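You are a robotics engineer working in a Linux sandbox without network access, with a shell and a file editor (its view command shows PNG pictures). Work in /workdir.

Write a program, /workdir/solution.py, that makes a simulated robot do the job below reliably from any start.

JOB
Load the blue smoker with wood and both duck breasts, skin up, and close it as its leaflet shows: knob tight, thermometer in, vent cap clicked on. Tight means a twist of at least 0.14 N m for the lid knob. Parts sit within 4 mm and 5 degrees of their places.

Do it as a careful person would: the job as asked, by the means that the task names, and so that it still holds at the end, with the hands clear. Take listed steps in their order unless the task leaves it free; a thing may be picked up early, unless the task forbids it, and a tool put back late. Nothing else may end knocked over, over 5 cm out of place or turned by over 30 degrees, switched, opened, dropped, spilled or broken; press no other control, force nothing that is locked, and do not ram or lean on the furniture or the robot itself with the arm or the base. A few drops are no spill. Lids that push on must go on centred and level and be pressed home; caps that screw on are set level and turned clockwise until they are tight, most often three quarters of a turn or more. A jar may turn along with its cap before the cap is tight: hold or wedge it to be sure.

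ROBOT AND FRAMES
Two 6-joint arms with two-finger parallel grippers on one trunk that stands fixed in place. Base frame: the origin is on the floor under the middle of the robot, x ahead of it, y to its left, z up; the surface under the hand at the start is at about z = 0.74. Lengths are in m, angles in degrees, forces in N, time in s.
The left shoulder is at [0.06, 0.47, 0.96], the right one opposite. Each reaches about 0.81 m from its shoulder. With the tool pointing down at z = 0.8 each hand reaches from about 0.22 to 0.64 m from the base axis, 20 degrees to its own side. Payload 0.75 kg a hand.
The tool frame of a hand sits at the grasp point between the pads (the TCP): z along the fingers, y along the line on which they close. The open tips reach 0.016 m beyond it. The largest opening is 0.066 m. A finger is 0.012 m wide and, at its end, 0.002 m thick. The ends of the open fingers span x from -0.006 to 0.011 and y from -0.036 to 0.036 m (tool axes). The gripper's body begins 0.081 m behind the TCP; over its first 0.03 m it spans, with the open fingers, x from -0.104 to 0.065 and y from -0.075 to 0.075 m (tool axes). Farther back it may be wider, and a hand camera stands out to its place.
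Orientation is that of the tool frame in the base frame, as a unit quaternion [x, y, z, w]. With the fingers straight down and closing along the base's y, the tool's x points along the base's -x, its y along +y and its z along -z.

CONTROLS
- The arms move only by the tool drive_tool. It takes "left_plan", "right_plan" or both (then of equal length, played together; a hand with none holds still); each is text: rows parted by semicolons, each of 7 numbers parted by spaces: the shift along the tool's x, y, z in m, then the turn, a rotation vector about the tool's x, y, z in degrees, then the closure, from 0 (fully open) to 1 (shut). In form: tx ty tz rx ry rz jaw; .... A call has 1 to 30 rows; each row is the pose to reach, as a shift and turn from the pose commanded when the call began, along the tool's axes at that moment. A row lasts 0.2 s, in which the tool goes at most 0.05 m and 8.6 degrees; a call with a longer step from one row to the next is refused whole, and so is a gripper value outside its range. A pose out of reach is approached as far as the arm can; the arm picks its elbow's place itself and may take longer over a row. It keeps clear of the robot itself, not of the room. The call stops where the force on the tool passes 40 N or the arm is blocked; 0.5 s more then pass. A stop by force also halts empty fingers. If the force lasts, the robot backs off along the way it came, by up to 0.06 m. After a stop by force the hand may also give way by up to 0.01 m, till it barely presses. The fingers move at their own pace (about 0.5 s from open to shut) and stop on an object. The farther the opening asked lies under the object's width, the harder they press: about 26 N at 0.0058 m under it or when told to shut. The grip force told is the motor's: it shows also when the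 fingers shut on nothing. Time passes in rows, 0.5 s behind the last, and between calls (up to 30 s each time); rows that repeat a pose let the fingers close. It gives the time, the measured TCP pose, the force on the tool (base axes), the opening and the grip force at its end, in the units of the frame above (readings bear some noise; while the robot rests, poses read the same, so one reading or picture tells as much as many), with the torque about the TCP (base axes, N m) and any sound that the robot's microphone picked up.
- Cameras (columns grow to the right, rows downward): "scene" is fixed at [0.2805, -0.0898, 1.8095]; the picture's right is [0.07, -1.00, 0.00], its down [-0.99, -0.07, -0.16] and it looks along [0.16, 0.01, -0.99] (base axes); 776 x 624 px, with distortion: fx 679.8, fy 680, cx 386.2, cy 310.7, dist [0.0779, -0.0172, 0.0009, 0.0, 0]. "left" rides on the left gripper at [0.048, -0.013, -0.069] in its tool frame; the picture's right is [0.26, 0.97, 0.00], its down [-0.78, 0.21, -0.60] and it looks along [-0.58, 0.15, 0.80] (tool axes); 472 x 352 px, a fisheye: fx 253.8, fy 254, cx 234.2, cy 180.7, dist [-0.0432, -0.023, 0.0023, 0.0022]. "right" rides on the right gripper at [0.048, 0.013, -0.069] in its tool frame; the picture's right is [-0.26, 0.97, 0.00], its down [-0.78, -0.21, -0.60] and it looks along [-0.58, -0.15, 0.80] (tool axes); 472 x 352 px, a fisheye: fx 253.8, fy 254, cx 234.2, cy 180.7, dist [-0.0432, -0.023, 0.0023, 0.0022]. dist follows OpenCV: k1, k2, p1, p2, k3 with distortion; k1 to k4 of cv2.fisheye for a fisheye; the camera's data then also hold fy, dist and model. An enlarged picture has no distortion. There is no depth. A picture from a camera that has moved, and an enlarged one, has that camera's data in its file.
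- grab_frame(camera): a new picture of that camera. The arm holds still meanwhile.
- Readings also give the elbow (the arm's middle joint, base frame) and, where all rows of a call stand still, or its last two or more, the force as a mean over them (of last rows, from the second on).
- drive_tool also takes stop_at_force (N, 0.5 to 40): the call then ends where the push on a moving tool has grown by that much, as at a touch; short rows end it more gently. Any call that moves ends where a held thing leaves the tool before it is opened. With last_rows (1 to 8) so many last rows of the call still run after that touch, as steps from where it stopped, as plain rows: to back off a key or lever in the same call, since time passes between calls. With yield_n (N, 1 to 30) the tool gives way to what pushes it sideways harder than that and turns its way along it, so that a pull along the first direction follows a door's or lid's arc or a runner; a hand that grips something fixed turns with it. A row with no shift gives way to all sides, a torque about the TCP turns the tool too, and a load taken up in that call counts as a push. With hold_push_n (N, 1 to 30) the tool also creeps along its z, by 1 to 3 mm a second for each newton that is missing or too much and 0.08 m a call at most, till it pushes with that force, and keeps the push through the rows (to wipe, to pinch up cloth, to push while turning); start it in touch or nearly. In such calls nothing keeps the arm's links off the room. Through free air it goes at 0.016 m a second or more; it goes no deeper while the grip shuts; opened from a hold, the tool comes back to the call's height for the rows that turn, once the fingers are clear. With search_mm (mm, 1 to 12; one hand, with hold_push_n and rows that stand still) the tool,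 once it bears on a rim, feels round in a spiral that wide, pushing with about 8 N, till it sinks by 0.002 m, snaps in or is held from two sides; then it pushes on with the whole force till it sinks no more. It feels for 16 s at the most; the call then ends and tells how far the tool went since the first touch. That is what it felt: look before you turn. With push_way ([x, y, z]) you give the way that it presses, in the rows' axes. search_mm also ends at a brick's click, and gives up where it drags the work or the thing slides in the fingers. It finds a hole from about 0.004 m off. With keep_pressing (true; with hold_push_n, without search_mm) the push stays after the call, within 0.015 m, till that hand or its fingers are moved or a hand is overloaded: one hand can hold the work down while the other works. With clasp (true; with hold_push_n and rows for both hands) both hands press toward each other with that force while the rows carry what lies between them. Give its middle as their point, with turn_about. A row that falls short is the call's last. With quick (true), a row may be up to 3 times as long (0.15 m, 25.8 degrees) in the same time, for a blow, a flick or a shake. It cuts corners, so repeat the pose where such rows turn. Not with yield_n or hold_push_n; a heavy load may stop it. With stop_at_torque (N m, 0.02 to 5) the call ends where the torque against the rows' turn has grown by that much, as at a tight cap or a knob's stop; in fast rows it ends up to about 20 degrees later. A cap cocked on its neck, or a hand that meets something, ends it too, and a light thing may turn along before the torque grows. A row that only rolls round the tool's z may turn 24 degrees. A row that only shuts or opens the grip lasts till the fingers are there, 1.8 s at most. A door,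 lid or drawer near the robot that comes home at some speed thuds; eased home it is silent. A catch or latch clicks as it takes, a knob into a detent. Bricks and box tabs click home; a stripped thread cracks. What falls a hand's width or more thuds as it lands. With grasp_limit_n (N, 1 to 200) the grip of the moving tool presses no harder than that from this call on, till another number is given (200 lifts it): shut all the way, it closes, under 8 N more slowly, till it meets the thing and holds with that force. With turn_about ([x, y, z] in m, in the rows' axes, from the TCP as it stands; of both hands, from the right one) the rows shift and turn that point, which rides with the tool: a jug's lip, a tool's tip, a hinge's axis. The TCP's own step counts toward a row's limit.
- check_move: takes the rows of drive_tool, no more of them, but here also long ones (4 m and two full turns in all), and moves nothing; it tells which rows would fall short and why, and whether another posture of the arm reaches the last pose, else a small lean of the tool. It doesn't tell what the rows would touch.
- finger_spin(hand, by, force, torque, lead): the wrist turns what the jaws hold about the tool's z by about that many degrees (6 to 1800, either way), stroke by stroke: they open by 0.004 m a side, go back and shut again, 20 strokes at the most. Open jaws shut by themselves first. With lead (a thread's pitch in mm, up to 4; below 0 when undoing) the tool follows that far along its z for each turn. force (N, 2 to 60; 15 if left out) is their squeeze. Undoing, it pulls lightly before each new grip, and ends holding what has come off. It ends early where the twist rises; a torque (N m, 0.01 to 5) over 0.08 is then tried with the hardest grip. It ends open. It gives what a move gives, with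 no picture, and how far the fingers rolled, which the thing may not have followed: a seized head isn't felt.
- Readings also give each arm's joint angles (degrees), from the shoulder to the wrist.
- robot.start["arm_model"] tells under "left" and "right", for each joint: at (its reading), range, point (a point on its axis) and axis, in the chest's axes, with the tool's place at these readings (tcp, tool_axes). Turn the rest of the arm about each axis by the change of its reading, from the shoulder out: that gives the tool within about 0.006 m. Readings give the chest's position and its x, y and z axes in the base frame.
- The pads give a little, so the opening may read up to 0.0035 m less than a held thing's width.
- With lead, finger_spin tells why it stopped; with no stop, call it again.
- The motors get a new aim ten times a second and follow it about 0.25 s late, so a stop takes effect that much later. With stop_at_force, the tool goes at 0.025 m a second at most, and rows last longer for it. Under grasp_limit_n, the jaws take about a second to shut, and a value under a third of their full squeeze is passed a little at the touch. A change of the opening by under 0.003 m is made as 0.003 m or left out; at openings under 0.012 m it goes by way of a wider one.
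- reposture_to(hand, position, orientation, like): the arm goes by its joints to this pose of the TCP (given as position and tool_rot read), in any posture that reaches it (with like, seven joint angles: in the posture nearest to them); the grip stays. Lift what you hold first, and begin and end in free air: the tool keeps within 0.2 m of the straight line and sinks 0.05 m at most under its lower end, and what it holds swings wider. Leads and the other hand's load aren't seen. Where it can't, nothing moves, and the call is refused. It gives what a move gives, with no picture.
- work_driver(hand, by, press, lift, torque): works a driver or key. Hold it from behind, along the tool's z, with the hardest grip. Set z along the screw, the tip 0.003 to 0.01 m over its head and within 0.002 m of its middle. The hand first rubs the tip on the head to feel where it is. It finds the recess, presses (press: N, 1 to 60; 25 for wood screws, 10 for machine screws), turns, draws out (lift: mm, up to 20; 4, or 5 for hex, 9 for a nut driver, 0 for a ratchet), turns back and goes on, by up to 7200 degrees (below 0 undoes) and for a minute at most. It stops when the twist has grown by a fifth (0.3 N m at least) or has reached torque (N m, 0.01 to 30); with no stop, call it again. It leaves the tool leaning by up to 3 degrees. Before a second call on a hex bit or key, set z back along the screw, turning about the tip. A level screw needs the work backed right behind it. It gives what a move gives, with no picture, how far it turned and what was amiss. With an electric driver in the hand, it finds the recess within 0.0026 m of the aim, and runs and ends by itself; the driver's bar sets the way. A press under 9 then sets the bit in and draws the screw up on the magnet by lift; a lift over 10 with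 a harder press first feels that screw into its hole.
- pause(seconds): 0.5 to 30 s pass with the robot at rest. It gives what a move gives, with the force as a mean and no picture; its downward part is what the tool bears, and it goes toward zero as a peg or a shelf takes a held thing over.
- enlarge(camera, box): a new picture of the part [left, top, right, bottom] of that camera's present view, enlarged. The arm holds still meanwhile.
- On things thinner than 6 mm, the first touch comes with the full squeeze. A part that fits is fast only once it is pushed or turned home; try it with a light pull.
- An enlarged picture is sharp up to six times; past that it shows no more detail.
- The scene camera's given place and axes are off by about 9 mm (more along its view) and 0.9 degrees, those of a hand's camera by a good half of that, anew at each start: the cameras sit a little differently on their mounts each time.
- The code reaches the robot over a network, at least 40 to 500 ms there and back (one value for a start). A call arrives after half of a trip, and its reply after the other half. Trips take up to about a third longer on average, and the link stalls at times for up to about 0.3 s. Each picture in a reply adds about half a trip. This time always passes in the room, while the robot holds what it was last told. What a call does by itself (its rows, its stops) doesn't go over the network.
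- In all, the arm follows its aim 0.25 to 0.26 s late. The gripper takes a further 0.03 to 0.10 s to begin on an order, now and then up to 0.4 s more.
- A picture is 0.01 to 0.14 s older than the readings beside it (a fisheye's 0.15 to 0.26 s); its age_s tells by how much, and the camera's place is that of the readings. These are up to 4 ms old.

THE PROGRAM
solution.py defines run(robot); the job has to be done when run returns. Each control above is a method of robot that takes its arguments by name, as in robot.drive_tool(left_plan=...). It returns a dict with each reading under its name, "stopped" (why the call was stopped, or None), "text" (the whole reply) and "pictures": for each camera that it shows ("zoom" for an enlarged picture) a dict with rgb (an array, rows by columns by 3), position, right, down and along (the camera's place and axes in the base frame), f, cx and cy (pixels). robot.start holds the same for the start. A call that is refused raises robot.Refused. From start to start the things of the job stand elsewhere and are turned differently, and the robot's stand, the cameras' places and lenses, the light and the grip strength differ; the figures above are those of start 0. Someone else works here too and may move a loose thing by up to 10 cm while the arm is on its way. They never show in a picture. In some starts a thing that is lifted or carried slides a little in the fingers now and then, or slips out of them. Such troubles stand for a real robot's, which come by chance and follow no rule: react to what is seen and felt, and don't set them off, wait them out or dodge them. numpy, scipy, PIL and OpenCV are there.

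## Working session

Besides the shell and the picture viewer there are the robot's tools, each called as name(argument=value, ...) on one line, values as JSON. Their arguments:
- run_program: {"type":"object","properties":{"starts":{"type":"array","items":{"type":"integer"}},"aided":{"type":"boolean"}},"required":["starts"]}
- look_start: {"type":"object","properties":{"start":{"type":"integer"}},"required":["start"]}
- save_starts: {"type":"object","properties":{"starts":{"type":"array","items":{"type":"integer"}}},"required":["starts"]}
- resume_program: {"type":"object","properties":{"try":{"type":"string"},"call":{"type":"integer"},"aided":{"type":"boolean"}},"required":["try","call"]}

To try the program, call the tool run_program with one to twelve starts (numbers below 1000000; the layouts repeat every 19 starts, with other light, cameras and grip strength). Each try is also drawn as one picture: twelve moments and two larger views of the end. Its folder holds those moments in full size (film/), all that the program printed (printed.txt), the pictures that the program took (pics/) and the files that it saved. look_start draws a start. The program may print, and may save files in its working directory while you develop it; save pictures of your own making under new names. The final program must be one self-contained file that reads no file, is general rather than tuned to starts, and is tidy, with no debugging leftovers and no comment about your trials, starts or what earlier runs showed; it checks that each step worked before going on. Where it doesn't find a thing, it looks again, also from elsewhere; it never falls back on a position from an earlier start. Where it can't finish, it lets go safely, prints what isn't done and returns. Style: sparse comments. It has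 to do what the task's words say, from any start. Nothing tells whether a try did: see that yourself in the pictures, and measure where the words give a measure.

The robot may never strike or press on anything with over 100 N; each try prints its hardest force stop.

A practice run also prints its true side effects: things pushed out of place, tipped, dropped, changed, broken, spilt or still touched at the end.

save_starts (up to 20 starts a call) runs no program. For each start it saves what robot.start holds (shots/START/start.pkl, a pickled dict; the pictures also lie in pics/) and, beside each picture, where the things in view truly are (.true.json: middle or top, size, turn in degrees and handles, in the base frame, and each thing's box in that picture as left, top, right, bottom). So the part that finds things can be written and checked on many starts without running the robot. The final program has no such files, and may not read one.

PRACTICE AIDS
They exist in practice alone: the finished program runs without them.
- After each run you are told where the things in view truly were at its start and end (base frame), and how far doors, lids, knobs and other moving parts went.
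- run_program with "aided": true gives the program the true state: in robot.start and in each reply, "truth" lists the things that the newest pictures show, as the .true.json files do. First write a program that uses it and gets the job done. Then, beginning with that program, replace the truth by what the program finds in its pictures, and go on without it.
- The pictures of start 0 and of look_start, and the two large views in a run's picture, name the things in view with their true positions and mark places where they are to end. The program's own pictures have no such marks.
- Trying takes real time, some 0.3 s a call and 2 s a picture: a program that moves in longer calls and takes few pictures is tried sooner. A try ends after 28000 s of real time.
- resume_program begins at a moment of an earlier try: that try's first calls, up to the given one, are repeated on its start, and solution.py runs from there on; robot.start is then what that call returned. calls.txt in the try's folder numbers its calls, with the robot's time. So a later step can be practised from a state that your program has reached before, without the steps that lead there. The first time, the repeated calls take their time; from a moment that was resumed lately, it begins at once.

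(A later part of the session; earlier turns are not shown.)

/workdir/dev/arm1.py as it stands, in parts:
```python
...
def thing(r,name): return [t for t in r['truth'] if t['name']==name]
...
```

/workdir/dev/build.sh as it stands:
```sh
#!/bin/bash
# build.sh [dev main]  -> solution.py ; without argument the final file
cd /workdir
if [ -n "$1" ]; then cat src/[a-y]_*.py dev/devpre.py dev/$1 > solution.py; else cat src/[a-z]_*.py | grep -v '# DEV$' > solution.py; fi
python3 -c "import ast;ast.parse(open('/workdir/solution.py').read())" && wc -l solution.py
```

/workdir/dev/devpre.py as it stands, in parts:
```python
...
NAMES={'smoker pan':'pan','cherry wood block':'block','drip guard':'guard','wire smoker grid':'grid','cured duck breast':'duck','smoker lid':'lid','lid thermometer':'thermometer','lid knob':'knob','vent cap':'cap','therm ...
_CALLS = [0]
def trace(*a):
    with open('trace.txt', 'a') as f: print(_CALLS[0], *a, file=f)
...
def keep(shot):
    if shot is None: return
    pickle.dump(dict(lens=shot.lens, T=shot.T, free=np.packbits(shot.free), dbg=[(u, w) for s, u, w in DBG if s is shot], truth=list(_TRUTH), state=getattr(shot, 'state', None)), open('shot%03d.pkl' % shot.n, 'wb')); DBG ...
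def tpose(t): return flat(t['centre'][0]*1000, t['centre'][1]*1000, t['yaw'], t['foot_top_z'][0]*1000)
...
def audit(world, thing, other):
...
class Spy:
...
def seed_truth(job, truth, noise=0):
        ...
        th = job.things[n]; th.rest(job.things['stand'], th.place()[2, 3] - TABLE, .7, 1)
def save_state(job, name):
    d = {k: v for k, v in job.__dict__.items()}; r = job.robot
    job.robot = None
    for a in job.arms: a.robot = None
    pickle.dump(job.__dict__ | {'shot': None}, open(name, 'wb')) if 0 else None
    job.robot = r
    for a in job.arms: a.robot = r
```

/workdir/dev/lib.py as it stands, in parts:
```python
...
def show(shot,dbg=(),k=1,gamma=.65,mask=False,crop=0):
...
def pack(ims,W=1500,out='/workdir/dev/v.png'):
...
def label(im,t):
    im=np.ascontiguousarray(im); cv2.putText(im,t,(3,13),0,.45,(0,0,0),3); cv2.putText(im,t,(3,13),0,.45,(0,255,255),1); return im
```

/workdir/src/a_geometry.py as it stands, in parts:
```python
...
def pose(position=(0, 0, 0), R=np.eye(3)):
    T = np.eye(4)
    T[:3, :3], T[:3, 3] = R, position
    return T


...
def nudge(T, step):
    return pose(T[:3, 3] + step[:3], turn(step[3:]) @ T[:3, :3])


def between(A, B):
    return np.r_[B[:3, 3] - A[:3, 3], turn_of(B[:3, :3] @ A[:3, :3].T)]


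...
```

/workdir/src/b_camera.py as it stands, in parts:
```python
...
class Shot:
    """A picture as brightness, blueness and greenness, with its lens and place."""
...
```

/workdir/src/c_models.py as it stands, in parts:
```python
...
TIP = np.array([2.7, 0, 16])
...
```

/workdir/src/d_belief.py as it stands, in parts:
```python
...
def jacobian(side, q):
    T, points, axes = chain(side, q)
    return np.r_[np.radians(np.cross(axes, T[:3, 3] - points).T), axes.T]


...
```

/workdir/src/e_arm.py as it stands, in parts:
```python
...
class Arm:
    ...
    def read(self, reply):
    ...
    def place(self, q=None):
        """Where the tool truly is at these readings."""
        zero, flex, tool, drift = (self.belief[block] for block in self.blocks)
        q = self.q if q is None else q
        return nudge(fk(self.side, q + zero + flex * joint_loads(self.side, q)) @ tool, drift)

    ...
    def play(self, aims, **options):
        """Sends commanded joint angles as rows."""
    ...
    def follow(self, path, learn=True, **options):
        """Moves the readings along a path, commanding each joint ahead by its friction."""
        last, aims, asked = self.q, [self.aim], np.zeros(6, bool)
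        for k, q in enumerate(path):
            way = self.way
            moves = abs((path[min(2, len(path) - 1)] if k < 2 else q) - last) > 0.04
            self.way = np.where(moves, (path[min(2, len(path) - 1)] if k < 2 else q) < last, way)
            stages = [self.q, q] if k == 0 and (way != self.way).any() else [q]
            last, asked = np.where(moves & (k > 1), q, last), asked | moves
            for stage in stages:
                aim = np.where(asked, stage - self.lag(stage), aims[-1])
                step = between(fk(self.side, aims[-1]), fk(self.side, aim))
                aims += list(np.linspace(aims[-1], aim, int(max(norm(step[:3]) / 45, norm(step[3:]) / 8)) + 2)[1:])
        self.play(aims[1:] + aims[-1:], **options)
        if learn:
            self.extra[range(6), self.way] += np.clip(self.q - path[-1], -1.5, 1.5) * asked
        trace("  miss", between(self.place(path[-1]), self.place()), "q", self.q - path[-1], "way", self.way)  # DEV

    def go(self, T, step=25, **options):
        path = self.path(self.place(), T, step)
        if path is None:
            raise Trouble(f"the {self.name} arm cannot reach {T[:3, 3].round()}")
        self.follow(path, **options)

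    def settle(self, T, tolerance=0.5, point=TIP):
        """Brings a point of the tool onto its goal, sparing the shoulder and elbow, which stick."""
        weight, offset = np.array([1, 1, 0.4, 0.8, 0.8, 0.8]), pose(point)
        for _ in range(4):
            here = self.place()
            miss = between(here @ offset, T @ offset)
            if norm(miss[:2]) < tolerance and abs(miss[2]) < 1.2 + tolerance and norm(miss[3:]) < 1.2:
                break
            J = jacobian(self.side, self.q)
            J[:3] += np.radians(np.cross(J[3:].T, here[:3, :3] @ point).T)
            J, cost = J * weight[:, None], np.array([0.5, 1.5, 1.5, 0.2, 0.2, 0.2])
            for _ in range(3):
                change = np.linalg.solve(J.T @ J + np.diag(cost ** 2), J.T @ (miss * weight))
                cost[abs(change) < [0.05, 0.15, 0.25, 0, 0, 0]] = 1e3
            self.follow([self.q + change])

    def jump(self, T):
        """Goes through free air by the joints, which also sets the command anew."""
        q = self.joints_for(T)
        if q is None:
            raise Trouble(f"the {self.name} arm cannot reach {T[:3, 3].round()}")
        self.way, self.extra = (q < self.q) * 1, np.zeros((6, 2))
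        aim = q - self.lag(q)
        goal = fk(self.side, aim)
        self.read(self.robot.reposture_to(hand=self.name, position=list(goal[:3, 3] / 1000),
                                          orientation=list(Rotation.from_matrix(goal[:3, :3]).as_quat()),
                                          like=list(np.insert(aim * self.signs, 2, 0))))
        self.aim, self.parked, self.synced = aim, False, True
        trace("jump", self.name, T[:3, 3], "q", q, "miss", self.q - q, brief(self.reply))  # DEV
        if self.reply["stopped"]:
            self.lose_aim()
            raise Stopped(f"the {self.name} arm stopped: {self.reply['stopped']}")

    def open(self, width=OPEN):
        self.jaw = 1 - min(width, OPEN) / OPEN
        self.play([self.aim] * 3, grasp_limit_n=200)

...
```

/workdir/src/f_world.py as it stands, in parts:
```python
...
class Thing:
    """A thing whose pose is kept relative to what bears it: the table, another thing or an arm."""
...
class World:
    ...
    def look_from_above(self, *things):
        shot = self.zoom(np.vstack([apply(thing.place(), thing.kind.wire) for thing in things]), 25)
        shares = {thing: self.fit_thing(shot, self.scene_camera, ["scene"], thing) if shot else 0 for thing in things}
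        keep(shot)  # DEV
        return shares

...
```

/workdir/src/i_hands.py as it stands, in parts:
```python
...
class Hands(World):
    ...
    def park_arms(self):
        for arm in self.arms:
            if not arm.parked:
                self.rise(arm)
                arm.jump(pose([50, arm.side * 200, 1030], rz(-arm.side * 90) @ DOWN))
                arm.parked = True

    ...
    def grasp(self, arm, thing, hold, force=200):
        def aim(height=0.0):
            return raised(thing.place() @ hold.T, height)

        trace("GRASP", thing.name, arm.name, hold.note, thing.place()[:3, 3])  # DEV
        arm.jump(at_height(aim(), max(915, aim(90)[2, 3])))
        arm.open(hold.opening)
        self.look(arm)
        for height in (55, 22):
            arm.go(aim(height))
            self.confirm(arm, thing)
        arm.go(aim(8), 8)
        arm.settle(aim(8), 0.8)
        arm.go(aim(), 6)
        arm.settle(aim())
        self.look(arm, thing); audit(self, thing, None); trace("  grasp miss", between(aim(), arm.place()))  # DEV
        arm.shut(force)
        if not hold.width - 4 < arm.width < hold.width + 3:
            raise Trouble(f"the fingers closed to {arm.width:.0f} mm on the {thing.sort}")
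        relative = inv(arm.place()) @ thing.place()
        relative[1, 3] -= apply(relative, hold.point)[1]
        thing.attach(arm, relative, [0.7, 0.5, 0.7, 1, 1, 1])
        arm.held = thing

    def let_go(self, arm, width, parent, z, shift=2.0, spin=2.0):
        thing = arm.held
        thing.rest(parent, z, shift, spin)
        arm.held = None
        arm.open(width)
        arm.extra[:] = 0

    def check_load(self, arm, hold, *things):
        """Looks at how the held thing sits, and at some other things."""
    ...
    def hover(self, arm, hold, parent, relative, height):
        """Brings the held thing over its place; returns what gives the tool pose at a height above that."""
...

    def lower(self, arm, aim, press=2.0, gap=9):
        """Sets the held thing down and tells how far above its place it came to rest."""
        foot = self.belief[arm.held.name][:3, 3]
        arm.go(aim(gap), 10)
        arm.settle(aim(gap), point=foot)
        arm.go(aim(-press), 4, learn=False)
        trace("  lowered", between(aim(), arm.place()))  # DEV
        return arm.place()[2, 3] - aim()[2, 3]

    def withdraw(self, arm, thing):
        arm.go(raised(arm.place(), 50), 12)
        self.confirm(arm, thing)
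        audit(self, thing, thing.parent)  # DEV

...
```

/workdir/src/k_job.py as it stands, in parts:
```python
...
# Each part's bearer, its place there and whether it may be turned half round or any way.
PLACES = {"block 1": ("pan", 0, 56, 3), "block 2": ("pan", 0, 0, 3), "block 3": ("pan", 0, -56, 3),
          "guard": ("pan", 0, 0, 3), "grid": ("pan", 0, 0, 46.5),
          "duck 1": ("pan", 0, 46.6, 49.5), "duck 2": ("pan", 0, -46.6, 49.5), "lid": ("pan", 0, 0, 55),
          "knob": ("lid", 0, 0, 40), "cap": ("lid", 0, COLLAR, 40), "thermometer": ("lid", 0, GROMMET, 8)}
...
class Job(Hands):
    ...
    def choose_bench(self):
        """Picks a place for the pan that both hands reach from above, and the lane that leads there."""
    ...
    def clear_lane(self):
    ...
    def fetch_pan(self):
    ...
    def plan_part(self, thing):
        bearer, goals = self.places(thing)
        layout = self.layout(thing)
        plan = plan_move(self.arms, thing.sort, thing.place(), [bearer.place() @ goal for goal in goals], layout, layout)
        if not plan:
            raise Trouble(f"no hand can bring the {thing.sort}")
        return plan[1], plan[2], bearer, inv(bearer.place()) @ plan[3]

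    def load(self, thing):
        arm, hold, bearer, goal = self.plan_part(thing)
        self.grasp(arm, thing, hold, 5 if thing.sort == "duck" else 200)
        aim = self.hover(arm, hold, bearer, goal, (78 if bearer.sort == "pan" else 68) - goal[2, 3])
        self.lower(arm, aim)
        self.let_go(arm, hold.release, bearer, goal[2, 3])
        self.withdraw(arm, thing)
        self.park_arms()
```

```bash
cd /workdir/runs/013_start0; ls | head -5; grep -E "GRASP|AUDIT|lowered|grasp miss|stopped|BAD" trace.txt | cut -c1-170 | tail -75
```

```text
calls.txt
film
film.png
pics
printed.txt
48   AUDIT block 1 vs world err [-0.6  0.1  0.4] yaw -1.5 tilt est 0.0 true 0 
48   grasp miss [ 0.1  0.2 -1.2  0.5 -0.1  0.4]
53   AUDIT block 1 vs world err [-1.   0.2 -0.8] yaw -2.6 tilt est 0.2 true 1 
59   lowered [-0.   0.2 -0.4  0.1 -0.2  0.2]
62   AUDIT block 1 vs world err [-0.8  0.4  0.5] yaw -3.5 tilt est 0.0 true 0 
64 GRASP guard right (90, 10, 0, 10) [ 596.6 -187.8  740. ]
67   fit pan BAD 0.42 61 [ 0.1  0.1  0.9  0.2 -0.   0. ] sd [1.  0.6 1.4 0.4 0.3 0.3]
82   AUDIT guard vs world err [-0.6  0.5  0.4] yaw -0.1 tilt est 0.1 true 0 
82   grasp miss [ 1.9  0.2 -2.4  0.2 -0.5 -0.1]
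90   AUDIT guard vs world err [ 0.4 -0.5 -1.5] yaw 0.0 tilt est 1.4 true 2 
92   AUDIT guard vs world err [-0.3 -1.  -1.3] yaw 0.3 tilt est 0.9 true 1 
95   lowered [ 0.   0.2 -1.6  0.1 -0.   0.2]
98   fit thermometer BAD 0.46 7 [ 0.1 -0.  -0.1  0.1  0.1 -0. ] sd [0.9 1.3 1.5 0.6 0.7 1.2]
98   AUDIT guard vs world err [-0.5 -1.6  0.5] yaw -0.0 tilt est 0.0 true 0 
100 GRASP pan right (90, 30, 0, 8) [593.  -32.9 740.2]
118   AUDIT pan vs world err [-1.2  0.5  0.2] yaw -0.3 tilt est 0.0 true 0 
118   grasp miss [-1.8 -0.8 -1.2  0.1  0.5 -0.3]
124   AUDIT pan vs world err [-1.4 -0.3 -0. ] yaw -0.4 tilt est 0.0 true 0 
127 GRASP pan right (180, 0, 0, 7) [ 591.  -122.1  740. ]
141   AUDIT pan vs world err [-0.6 -0.3  0. ] yaw -0.1 tilt est 0.1 true 0 
141   grasp miss [ 0.3 -0.2  0.6  0.4 -0.7 -0.1]
148   AUDIT pan vs world err [-1.5  1.5 -0. ] yaw 0.5 tilt est 0.0 true 0 
151 GRASP pan right (0, 0, 0, 7) [ 327.5 -129.5  740. ]
161   fit guard BAD 0.45 20 [-0.4  0.   0.1 -0.  -0.  -0.1] sd [0.9 1.1 0.9 0.3 0.3 0.4]
161   fit knob BAD 0.48 24 [ 0.1 -0.5 -0.1  0.1  0.   0. ] sd [0.9 2.1 1.3 0.6 0.6 1.6]
161   AUDIT pan vs world err [-0.5  0.8  0.1] yaw 0.5 tilt est 0.2 true 0 
161   grasp miss [-0.5  0.4  0.1  0.1  0.   0.2]
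167   AUDIT pan vs world err [-0.1  1.3  0. ] yaw -0.6 tilt est 0.0 true 0 
170 GRASP block 1 right (270, 0, 0, 8) [305.1  11.4 739.9]
173   fit stand BAD 0.82 19 [ 0.7 -0.2  0.5 -0.  -0.   0.1] sd [2.  1.4 1.8 0.4 0.4 0.5]
184   AUDIT block 1 vs world err [-1.6  1.1  0.3] yaw -3.7 tilt est 0.0 true 0 
184   grasp miss [ 0.7  0.6 -1.4 -0.  -0.   0.1]
190   fit thermometer BAD 0.47 19 [ 0.1 -0.1 -0.1  0.1  0.2 -0. ] sd [1.2 1.3 1.6 0.7 0.7 1.2]
190   AUDIT block 1 vs pan err [-1.3  0.7 -1.1] yaw -2.7 tilt est 1.3 true 0 true rel [-1.  55.  81.5] yaw 3.0
192   fit thermometer BAD 0.42 12 [ 0.1 -0.1 -0.1  0.1  0.2 -0. ] sd [1.1 1.2 1.5 0.6 0.6 1.2]
192   AUDIT block 1 vs pan err [-0.9  0.9 -0.8] yaw -2.7 tilt est 0.4 true 1 true rel [ 2.  57.  78.5] yaw 3.0
194   lowered [-0.3 -0.2 -0.4  0.2 -0.3  0. ]
197   AUDIT block 1 vs pan err [-1.4  0.4 -0.4] yaw -2.8 tilt est 0.0 true 0 true rel [ 1.  58.   3.5] yaw 3.0
199 GRASP block 2 right (0, 0, 0, 8) [ 445.3 -311.   740.1]
206   fit board BAD 0.21 10 [ 0.1 -0.   0.2  0.  -0.  -0. ] sd [1.2 0.9 1.4 0.2 0.2 0.2]
209   fit knob BAD 0.67 13 [-0.1  0.3  0.1 -0.1 -0.  -0. ] sd [0.8 0.8 1.  0.6 0.6 1.6]
209   AUDIT block 2 vs world err [-0.  -1.   0.4] yaw -1.0 tilt est 0.0 true 0 
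209   grasp miss [-0.1 -0.1  0.6  0.1  0.1 -0.1]
215   AUDIT block 2 vs pan err [-1.   0.9 -0.2] yaw -1.1 tilt est 2.6 true 0 true rel [ 1.  -0.  76.5] yaw -179.0
217   AUDIT block 2 vs pan err [-0.8  1.   0.4] yaw -2.1 tilt est 0.5 true 3 true rel [-1.   1.  78.5] yaw -178.0
222   lowered [ 0.7  0.6  1.3  0.3 -0.3  0.3]
225   AUDIT block 2 vs pan err [-1.1  0.8 -0.5] yaw -2.2 tilt est 0.1 true 0 true rel [0.  2.  3.5] yaw -178.0
227 GRASP block 3 right (90, 0, 0, 8) [ 439.6 -250.6  740. ]
230   fit pan BAD 0.51 72 [-0.2 -0.7 -0.  -0.1  0.   0. ] sd [1.6 1.5 1.5 0.3 0.3 0.3]
232   fit block 1 BAD 0.49 6 [-0.  -0.1  0.2  0.  -0.   0. ] sd [1.4 1.6 1.5 0.7 0.7 0.9]
234   fit block 2 BAD 0.15 2 [ 0.1 -0.   0.1  0.   0.  -0. ] sd [1.9 1.6 1.3 0.7 0.7 1.1]
241   AUDIT block 3 vs world err [-0.4 -0.4  0.5] yaw -1.1 tilt est 0.0 true 0 
241   grasp miss [ 0.4  0.3  0.5 -0.1 -0.1  0.3]
247   AUDIT block 3 vs pan err [-0.7  0.4 -0.4] yaw -1.3 tilt est 0.9 true 1 true rel [ -2.  -57.   78.5] yaw -179.0
253   lowered [-0.1 -0.2 -0.1 -0.   0.1 -0.1]
256   fit right BAD 0.57 70 [ 0. -0. -0.  0.  0. -0.] sd [0.1 0.1 0.2 0.1 0.1 0.1]
256   AUDIT block 3 vs pan err [-1.7  0.4 -0.6] yaw -1.3 tilt est 0.1 true 0 true rel [  0.  -55.    3.5] yaw -179.0
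258 GRASP guard right (90, 0, 0, 10) [ 303.7 -409.7  739.8]
263   fit grid BAD 0.54 41 [ 0.1  0.9 -0.4  0.   0.   0.1] sd [0.8 1.1 1.4 0.3 0.3 0.2]
268   fit grid BAD 0.53 37 [ 0.   0.1  0.2  0.  -0.   0. ] sd [0.8 0.9 1.  0.2 0.2 0.2]
268   AUDIT guard vs world err [-1.3 -1.8  0.2] yaw -0.2 tilt est 0.2 true 0 
268   grasp miss [-0.2  0.3 -0.4 -0.1  0.1  0.1]
274   fit thermometer BAD 0.43 41 [-0.2  0.4  0.6 -0.1 -0.1  0. ] sd [0.8 1.5 1.8 0.6 0.6 1.2]
274   fit pan BAD 0.0 0 [0. 0. 0. 0. 0. 0.] sd [0.6 0.8 0.9 0.3 0.3 0.2]
274   AUDIT guard vs pan err [-1.3 -0.4 -1.1] yaw 1.2 tilt est 0.4 true 1 true rel [ 0.   0.  77.5] yaw -1.0
277   lowered [ 0.7  1.7  0.2  0.6 -0.2 -0.4]
280   fit pan BAD 0.54 35 [-0.3 -0.2  0.5 -0.   0.1  0.1] sd [1.  1.1 1.  0.3 0.3 0.3]
280   AUDIT guard vs pan err [-1.6 -0.8 -0.4] yaw 0.5 tilt est 0.1 true 0 true rel [-2.   2.   3.5] yaw -1.0
282 GRASP grid right (0, 0, 0, 10) [ 599.6 -353.6  740.3]
299   AUDIT grid vs world err [-0.8 -1.5  0.3] yaw -0.5 tilt est 0.0 true 0 
299   grasp miss [ 0.4 -0.8 -0.7 -0.1 -0.2 -0.1]
306   fit pan BAD 0.8 18 [ 0.  -0.2  0.1 -0.  -0.   0. ] sd [1.2 1.2 1.1 0.3 0.3 0.3]
306   AUDIT grid vs pan err [0.1 1.3 1.8] yaw 0.2 tilt est 0.1 true 0 true rel [ 1.  1. 78.] yaw -180.0
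312 play right 10 dev [ 0.1 -4.6 -0.9 -0.4  1.   0.3] F [2.  4.4 2.6] w 2.5 {} stopped in row 7 (right hand): the force on the tool passed its limit at 41 N (the readings
312 !!! the right arm stopped: stopped in row 7 (right hand): the force on the tool passed its limit at 41 N (the readings are from after the stop); the commanded pose is
```

View /workdir/runs/013_start0/film.png

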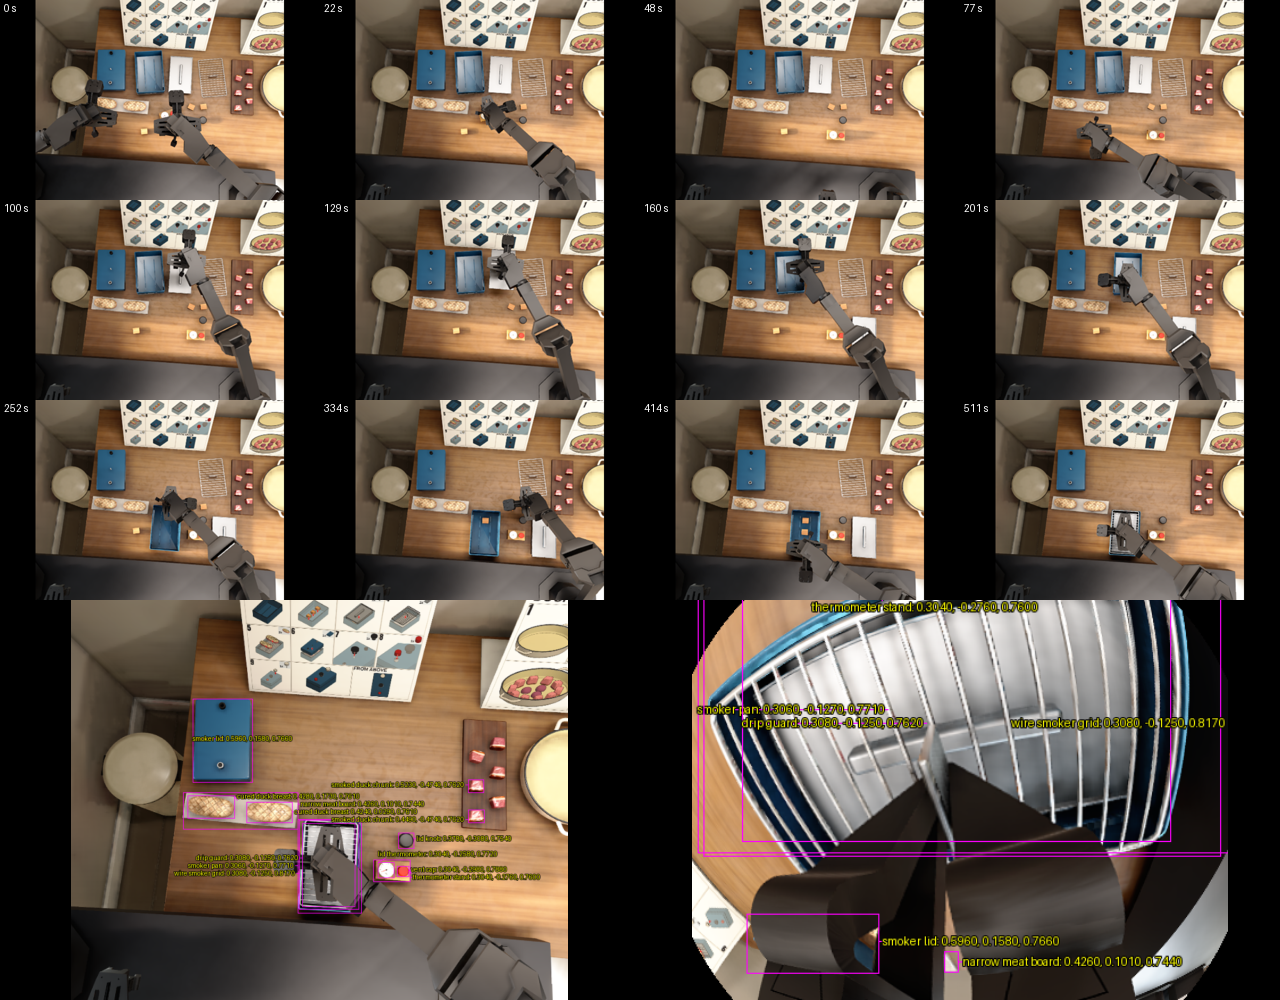

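```bash
cd /workdir/dev; cat > sv.py <<'E'
# sv.py RUN k n1 n2 ... : overlay of the fits of shots
from lib import *
def load(run,n):
    d=pickle.load(open(glob.glob(f'/workdir/runs/{run}*/shot{n:03d}.pkl')[0],'rb')); s=Shot(d['lens']); s.T=d['T']; s.free=np.unpackbits(d['free'])[:s.free.size].reshape(s.free.shape); s.d=d; return s
if __name__=='__main__':
    ims=[]
    for a in sys.argv[3:]:
        n,*b=a.split(':'); s=load(sys.argv[1],int(n)); k=float(sys.argv[2])
        im=show(s,[(s,u,w) for u,w in s.d['dbg']],k)
        if b: l,t,r,bt=[int(int(v)*k) for v in b[0].split(',')]; im=im[t:bt,l:r]
        ims.append(label(im,n))
    pack(ims)
E
cd ../runs/013_start0; grep -E "^[0-9]+ (look|GRASP)" trace.txt | awk '{if($2=="GRASP")printf "\n%s %s: ",$3,$4; else printf "%s(%s) ",$4,$1}'; sed -n '/^306 look/,$p' trace.txt | cut -c1-200
```

```text
stand right: #5(10) #6(12) #7(14) #8(17) #9(20) #10(22) #11(31) 
block 1: #12(36) #13(38) #14(40) #15(48) #16(51) #17(53) #18(62) 
guard right: #19(67) #20(69) #21(71) #22(82) #23(85) #24(90) #25(92) #26(98) 
pan right: #27(103) #28(105) #29(107) #30(118) #31(124) 
pan right: #33(130) #34(132) #35(134) #36(141) #37(148) 
pan right: #39(154) #40(156) #41(158) #42(161) #43(167) 
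block 1: #45(173) #46(175) #47(177) #48(184) #49(187) #50(190) #51(192) #52(197) 
block 2: #53(202) #54(204) #55(206) #56(209) #57(212) #58(215) #59(217) #60(225) 
block 3: #61(230) #62(232) #63(234) #64(241) #65(244) #66(247) #67(256) 
guard right: #68(261) #69(263) #70(265) #71(268) #72(271) #73(274) #74(280) 
grid right: #75(285) #76(287) #77(289) #78(299) #79(302) #80(306) 306 look right #80 at [ 306.1 -123.6  845. ] q [ 54.4  23.6 100.1   1.3  55.6 -30.4]
306   fit grid ok 0.59 104 [ 0.  -0.   0.2 -0.1  0.2  0.2] sd [0.4 0.8 0.8 1.5 1.  0.7]
306   fit pan BAD 0.8 18 [ 0.  -0.2  0.1 -0.  -0.   0. ] sd [1.2 1.2 1.1 0.3 0.3 0.3]
306   AUDIT grid vs pan err [0.1 1.3 1.8] yaw 0.2 tilt est 0.1 true 0 true rel [ 1.  1. 78.] yaw -180.0
307 play right 7 dev [-0.2 -0.1 -0.6  0.1  1.  -0.4] F [ 1.6 -0.6 19.1] w 2.2 {} 
307   miss [ 2.8  3.7  7.6  0.4 -0.4  0.1] q [-0.  -0.5 -1.  -0.   0.9 -0.1] way [0 0 0 1 1 0]
308 play right 3 dev [-0.2 -0.8 -0.7  0.   0.5 -0.4] F [ 5.1  4.6 21.5] w 2.2 {} 
308   miss [ 2.7  3.5  6.2  1.1 -0.8 -0. ] q [-0.  -0.8 -0.1 -0.  -0.5  0.1] way [0 0 0 0 1 0]
309 play right 3 dev [-0.2 -1.4 -1.1 -0.1  0.   0.1] F [ 7.   9.  23.1] w 2.2 {} 
309   miss [ 2.6  3.6  6.2  0.9 -0.8  0.1] q [ 0.1 -0.6 -0.4 -0.2 -0.1  0. ] way [0 0 0 0 0 1]
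310 play right 3 dev [-0.2 -2.1 -1.2 -0.2 -0.5 -0.2] F [ 8.4 10.2 24.7] w 2.2 {} 
310   miss [ 2.3  3.1  5.   1.  -0.7 -0.1] q [ 0.  -0.6 -0.1 -0.1 -0.5  0.1] way [0 0 0 0 0 0]
311 play right 3 dev [-0.1 -2.6 -1.3 -0.4 -0.7  0.2] F [11.2 12.3 28.9] w 2.5 {} 
311   miss [ 1.4  1.8  4.2  0.6 -0.6  0. ] q [ 0.  -0.5 -0.1 -0.2 -0.2  0.1] way [0 0 0 0 0 1]
312 play right 10 dev [ 0.1 -4.6 -0.9 -0.4  1.   0.3] F [2.  4.4 2.6] w 2.5 {} stopped in row 7 (right hand): the force on the tool passed its limit at 41 N (the readings are from after the stop); the
312 !!! the right arm stopped: stopped in row 7 (right hand): the force on the tool passed its limit at 41 N (the readings are from after the stop); the commanded pose is now the measured one
```

```bash
cd /workdir/dev; python3 sv.py 013 1.55 48 51 74 80
```

```text
(no output)
```

View /workdir/dev/v.png

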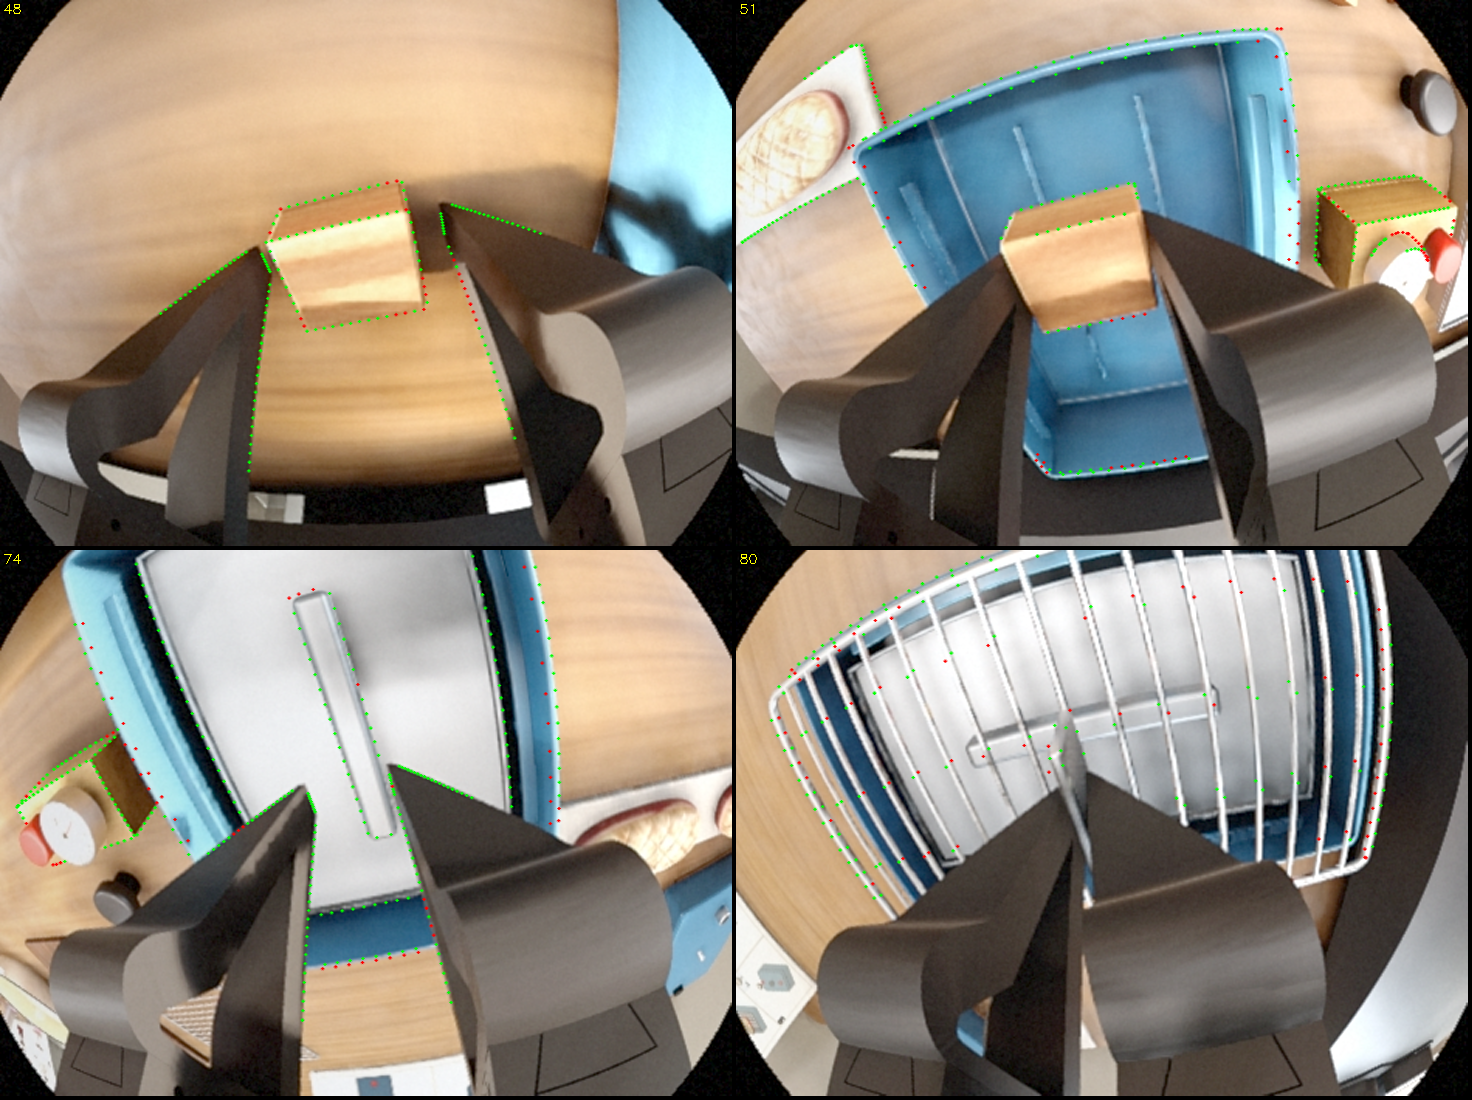

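```bash
cd /workdir/dev; python3 sv.py 013 4 48:160,100,300,230 47:160,40,300,180 51:160,100,300,230 56:160,100,300,230 57:160,100,300,230 64:160,100,300,230 2>&1; python3 - <<'E'
import cv2
im=cv2.imread('/workdir/dev/v.png'); cv2.imwrite('/workdir/dev/v.png',cv2.resize(im,None,fx=.8,fy=.8,interpolation=cv2.INTER_AREA))
E
```

```text
(no output)
```

View /workdir/dev/v.png

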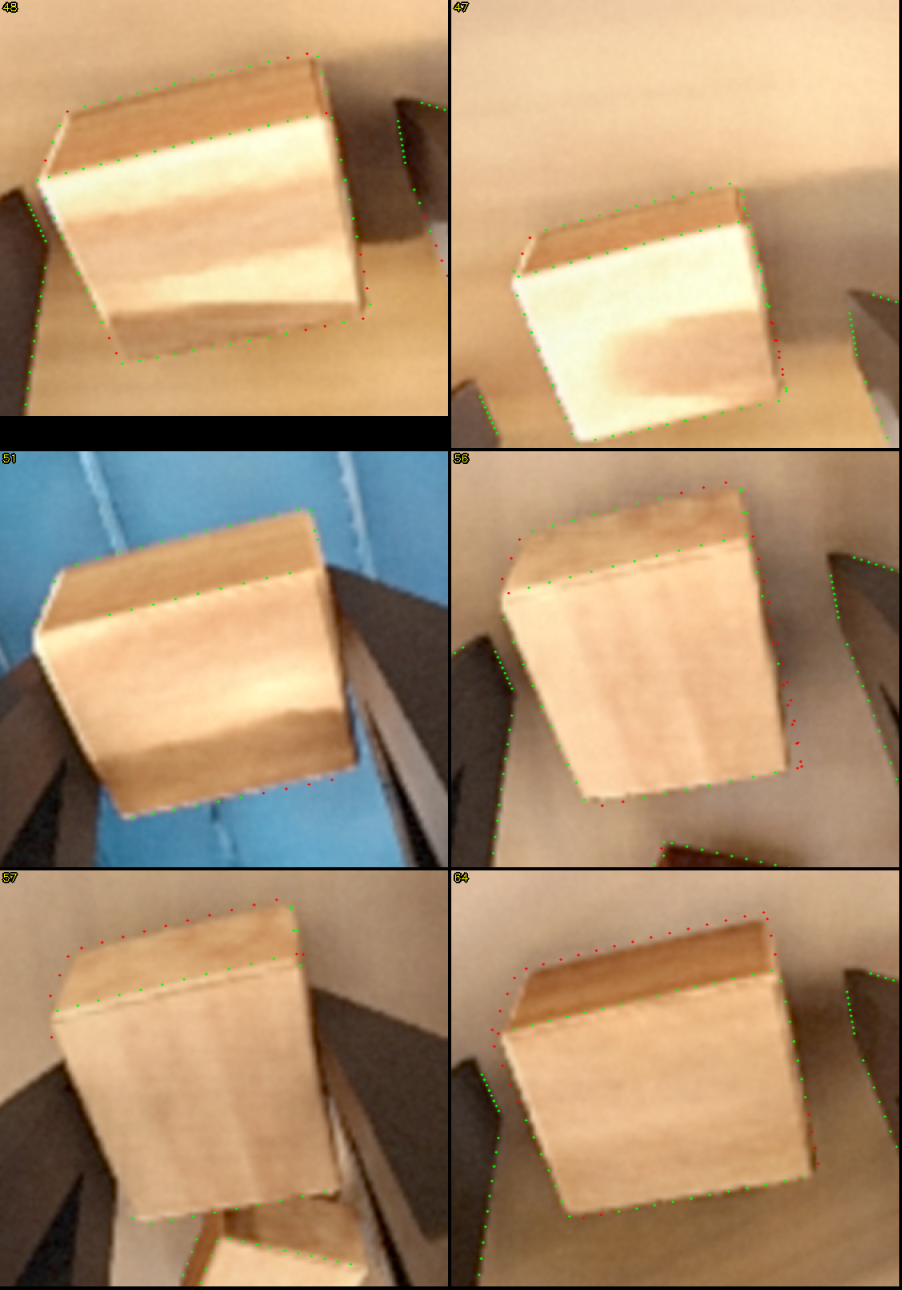

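```bash
cd /workdir
python3 - <<'E'
p='src/e_arm.py'; s=open(p).read()
a=s.index('    def settle('); b=s.index('    def jump(')
s=s[:a]+'''    def creep(self, T, point=TIP, **options):
        """A short move of a point of the tool that spares the shoulder and elbow, which stick."""
        here, offset = self.place(), pose(point)
        weight, cost = np.array([1, 1, 0.5, 0.8, 0.8, 0.8]), np.array([0.5, 0.5, 1.0, 0.2, 0.2, 0.2])
        J = jacobian(self.side, self.q)
        J[:3] += np.radians(np.cross(J[3:].T, here[:3, :3] @ point).T)
        J, miss = J * weight[:, None], between(here @ offset, T @ offset) * weight
        for _ in range(3):
            change = np.linalg.solve(J.T @ J + np.diag(cost ** 2), J.T @ miss)
            cost[abs(change) < [0.04, 0.12, 0.45, 0, 0, 0]] = 1e3
        self.follow(list(np.linspace(self.q, self.q + change, int(norm(miss) / 1.5) + 2)[1:]), **options)
        return between(self.place() @ offset, T @ offset)

    def settle(self, T, tolerance=0.5, point=TIP):
        miss = between(self.place() @ pose(point), T @ pose(point))
        for _ in range(3):
            if norm(miss[:2]) < tolerance and abs(miss[2]) < 1 + tolerance and norm(miss[3:]) < 1.3:
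                break
            miss = self.creep(T, point)

'''+s[b:]
s=s.replace('''        self.play(aims[1:] + aims[-1:], **options)
        if learn:''','''        before = self.q  # DEV
        self.play(aims[1:] + aims[-1:], **options)
        pickle.dump((self.side, before, np.array(path), np.array(aims), self.q, self.way.copy(), asked, learn, self.held and self.held.sort), open("moves.pkl", "ab"))  # DEV
        if learn:''')
open(p,'w').write(s)
p='src/i_hands.py'; s=open(p).read()
a=s.index('    def lower('); b=s.index('    def withdraw(')
s=s[:a]+'''    def lower(self, arm, aim, gap=7.0):
        """Sets the held thing down, feeling from a gap above its place on; tells how high it came to rest."""
        foot = self.belief[arm.held.name][:3, 3]
        arm.go(aim(gap), 10)
        arm.settle(aim(gap), point=foot)
        for height in np.linspace(gap, -2.5, int(gap / 6) + 3)[1:]:
            miss = arm.creep(aim(height), foot, learn=False)
            trace("  lowered to", round(height, 1), "miss", miss)  # DEV
            if miss[2] < -3:
                break
        return height - miss[2]

'''+s[b:]
s=s.replace('''        arm.go(aim(8), 8)
        arm.settle(aim(8), 0.8)
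        arm.go(aim(), 6)
        arm.settle(aim())
''','''        arm.go(aim(7), 8)
        arm.settle(aim(7), 1.0)
        arm.creep(aim())
        arm.settle(aim())
''')
open(p,'w').write(s)
p='src/k_job.py'; s=open(p).read()
a=s.index('    def load(')
s=s[:a]+'''    def load(self, thing):
        arm, hold, bearer, goal = self.plan_part(thing)
        self.grasp(arm, thing, hold, 5 if thing.sort == "duck" else 200)
        aim = self.hover(arm, hold, bearer, goal, (78 if bearer.sort == "pan" else 66) - goal[2, 3])
        gap = {"grid": 20, "lid": 12, "knob": 16, "cap": 16, "thermometer": 44}.get(thing.sort, 7)
        for offset in ((0, 0), (1.5, 1.5), (-1.5, -1.5), (1.5, -1.5), (-1.5, 1.5)):
            rest = self.lower(arm, lambda height: nudge(aim(height), np.r_[offset, np.zeros(4)]), gap)
            self.check_load(arm, hold, bearer); audit(self, thing, bearer); trace("REST", rest)  # DEV
            if rest < 3 or bearer.sort == "lid":
                break
            arm.go(aim(gap + 3), 8)
            self.check_load(arm, hold, bearer)
        if bearer.sort == "lid":
            return arm, hold, aim
        self.let_go(arm, hold.release, bearer, goal[2, 3])
        self.withdraw(arm, thing)
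        self.park_arms()
'''
s=s.replace('''("pan", 0, 56, 3), "block 2": ("pan", 0, 0, 3), "block 3": ("pan", 0, -56, 3),
          "guard": ("pan", 0, 0, 3)''','''("pan", 0, 56, 3.3), "block 2": ("pan", 0, 0, 3.3), "block 3": ("pan", 0, -56, 3.3),
          "guard": ("pan", 0, 0, 3.3)''')
open(p,'w').write(s)
p='dev/devpre.py'; s=open(p).read()
s=s[:s.index('def save_state')]+'''def save_state(job, tag):
    d = dict(calls=_CALLS[0], belief=job.belief.__dict__, things=[(t.name, t.sort, t.parent and t.parent.name) for t in job.things.values()],
             arms=[{k: (v and v.name if k == 'held' else v) for k, v in a.__dict__.items() if k not in ('robot', 'belief', 'reply')} for a in job.arms],
             job={k: v for k, v in job.__dict__.items() if isinstance(v, (np.ndarray, float, int, str))}, lens=job.overview.lens)
    pickle.dump(d, open('state%03d.pkl' % _CALLS[0], 'wb')); trace('STATE', tag)
def load_state(cls, robot, run, call):
    import glob
    d = pickle.load(open(glob.glob('/workdir/runs/%s*/state%03d.pkl' % (run, call))[0], 'rb'))
    robot.start = dict(robot.start, pictures={'scene': d['lens']}); job = cls(robot); job.belief.__dict__.update(d['belief']); job.__dict__.update(d['job']); _CALLS[0] = d['calls']
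    for n, sort, _ in d['things']: job.things[n] = Thing(job.belief, n, sort)
    every = job.things | {a.name: a for a in job.arms}
    for n, _, p in d['things']: job.things[n].parent = every.get(p)
    for a, v in zip(job.arms, d['arms']): a.__dict__.update(v); a.held = every.get(a.held); a.reply = robot.start
    return job
'''
s=s.replace('''state=getattr(shot, 'state', None))''','''state={t.name: (t.sort, t.place(), t.parent and t.parent.name) for t in _JOB[0].things.values()}, arms=[(a.q, a.width, a.place()) for a in _JOB[0].arms])''').replace("_CALLS = [0]","_CALLS = [0]; _JOB = [None]")
open(p,'w').write(s)
E
cat > dev/main_a.py <<'E'

class DevJob(Job):
    def is_bare(s,o): return o[:,1].max()<s.edge-10 and not ((o[:,0]>405)&(o[:,1]<s.py-375)).any() and o[:,1].min()>-520
def run(robot):
    robot=Spy(robot); j=_JOB[0]=DevJob(robot)
    j.park_arms(); r=robot.grab_frame(camera='scene'); T=list(r['truth'])
    T+=[t for t in robot.start['truth'] if not any(u['name']==t['name'] and norm(np.subtract(u['centre'],t['centre']))<.01 for u in T)]
    seed_truth(j,T)
    j.edge=j.things['lid'].place()[1,3]+85; j.py=j.things['pan'].place()[1,3]
    for n in ('pan','lid','guard','stand'): j.look_from_above(j.things[n])
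    try:
        j.choose_bench(); j.clear_lane(); save_state(j,'lane'); j.fetch_pan()
        for n in list(PLACES)[:9]: save_state(j,'before '+n); j.load(j.things[n])
        save_state(j,'end')
    except Trouble as e: print('!!!',str(e)[:150]); trace('!!!',e)
E
dev/build.sh main_a.py
```

```text
1349 solution.py
```

run_program(starts=[3], aided=true)

```text
start 3: the program ran to its end; ended at 161 s after 110 calls; force stops 0; side effects: none; picture: runs/014_start3/film.png
truly, at the start (base frame, m): smoker pan middle [0.587, 0.066, 0.771], turned -88.0 degrees; cherry wood block middle [0.383, -0.21, 0.748], turned -95.0 degrees; cherry wood block middle [0.33, -0.076, 0.748], turned -69.0 degrees; cherry wood block middle [0.439, -0.209, 0.748], turned 155.0 degrees; drip guard middle [0.583, -0.099, 0.758], turned -91.0 degrees; wire smoker grid middle [0.599, -0.25, 0.755], turned -88.0 degrees; cured duck breast middle [0.394, 0.267, 0.761], turned -85.0 degrees; cured duck breast middle [0.412, 0.125, 0.761], turned -81.0 degrees; smoker lid middle [0.591, 0.262, 0.766], turned -96.0 degrees; lid thermometer middle [0.441, -0.072, 0.772], turned -107.0 degrees; lid knob middle [0.294, -0.327, 0.754], turned 175.0 degrees; vent cap middle [0.429, -0.11, 0.788], turned 73.0 degrees; thermometer stand middle [0.436, -0.089, 0.76], turned -107.0 degrees; smoked duck chunk middle [0.449, -0.374, 0.762], turned 99.0 degrees; smoked duck chunk middle [0.523, -0.374, 0.762], turned 90.0 degrees; narrow meat board middle [0.403, 0.196, 0.744], turned -83.0 degrees
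truly, at the end (base frame, m): smoker pan middle [0.603, -0.018, 0.771], turned -87.0 degrees; cherry wood block middle [0.383, -0.21, 0.748], turned -95.0 degrees; cherry wood block middle [0.322, 0.1, 0.748], turned -67.0 degrees; cherry wood block middle [0.439, -0.209, 0.748], turned 155.0 degrees; drip guard middle [0.302, -0.425, 0.758], turned -91.0 degrees; wire smoker grid middle [0.599, -0.25, 0.755], turned -88.0 degrees; cured duck breast middle [0.394, 0.267, 0.761], turned -85.0 degrees; cured duck breast middle [0.412, 0.125, 0.761], turned -81.0 degrees; smoker lid middle [0.591, 0.262, 0.766], turned -96.0 degrees; lid thermometer middle [0.304, -0.18, 0.772], turned -91.0 degrees; lid knob middle [0.294, -0.327, 0.754], turned 175.0 degrees; vent cap middle [0.304, -0.22, 0.788], turned 89.0 degrees; narrow meat board middle [0.403, 0.196, 0.744], turned -83.0 degrees; duck smoker leaflet middle [0.835, 0.012, 0.873], turned -90.0 degrees; thermometer stand middle [0.304, -0.198, 0.76], turned -91.0 degrees
!!! the pan is not where it was
```

```bash
cd /workdir/runs/014_start3; sed -n '/GRASP pan/,$p' trace.txt | grep -v "fit .* ok" | cut -c1-190 | tail -32; cd ../../dev; python3 sv.py 014 1.5 $(ls ../runs/014_start3/shot* | tail -3 | sed 's/.*shot0*//;s/.pkl//' | head -2)
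```

```text
104 GRASP pan left (90, 40, -3, 8) [586.6  66.3 740. ]
105 jump left [575.4 133.1 915. ] q [-39.6  37.   72.1  32.9  43.7 -68. ] miss [-0.  -0.2  0.3 -0.  -0.2 -0.1] 
106 play left 3 dev [-0.   0.3  0.9 -0.3 -0.1  0.2] F [-10.6   7.    1. ] w 19.4 {'grasp_limit_n': 200} 
107 look left #28 at [576.3 132.9 915.3] q [-39.5  36.9  72.2  32.8  43.2 -68.1]
108 play left 7 dev [ 0.2  0.1  0.4 -0.  -0.1 -0.1] F [ 3.7 -2.3  4.2] w 19.4 {} 
108   miss [-0.7  0.2  0.5 -0.4 -0.1 -0. ] q [ 0.  -0.3  0.5  0.1 -0.5 -0.4] way [1 0 0 0 1 1]
109 look left #29 at [574.6 133.4 861.1] q [-39.5  40.8  76.3  38.2  36.9 -75.4]
109   fit pan BAD 0.02 0 [-0.  -0.1  0.1 -0.   0.  -0. ] sd [1.1 0.7 0.9 0.2 0.3 0.5]
110 look left #30 at [574.7 132.9 861. ] q [-39.5  40.8  76.3  38.2  36.9 -75.4]
110   fit pan BAD 0.13 10 [-2.1 16.3 -0.   0.  -0.  14.3] sd [7.1 7.  0.8 0.2 0.3 7. ]
110 !!! the pan is not where it was
```

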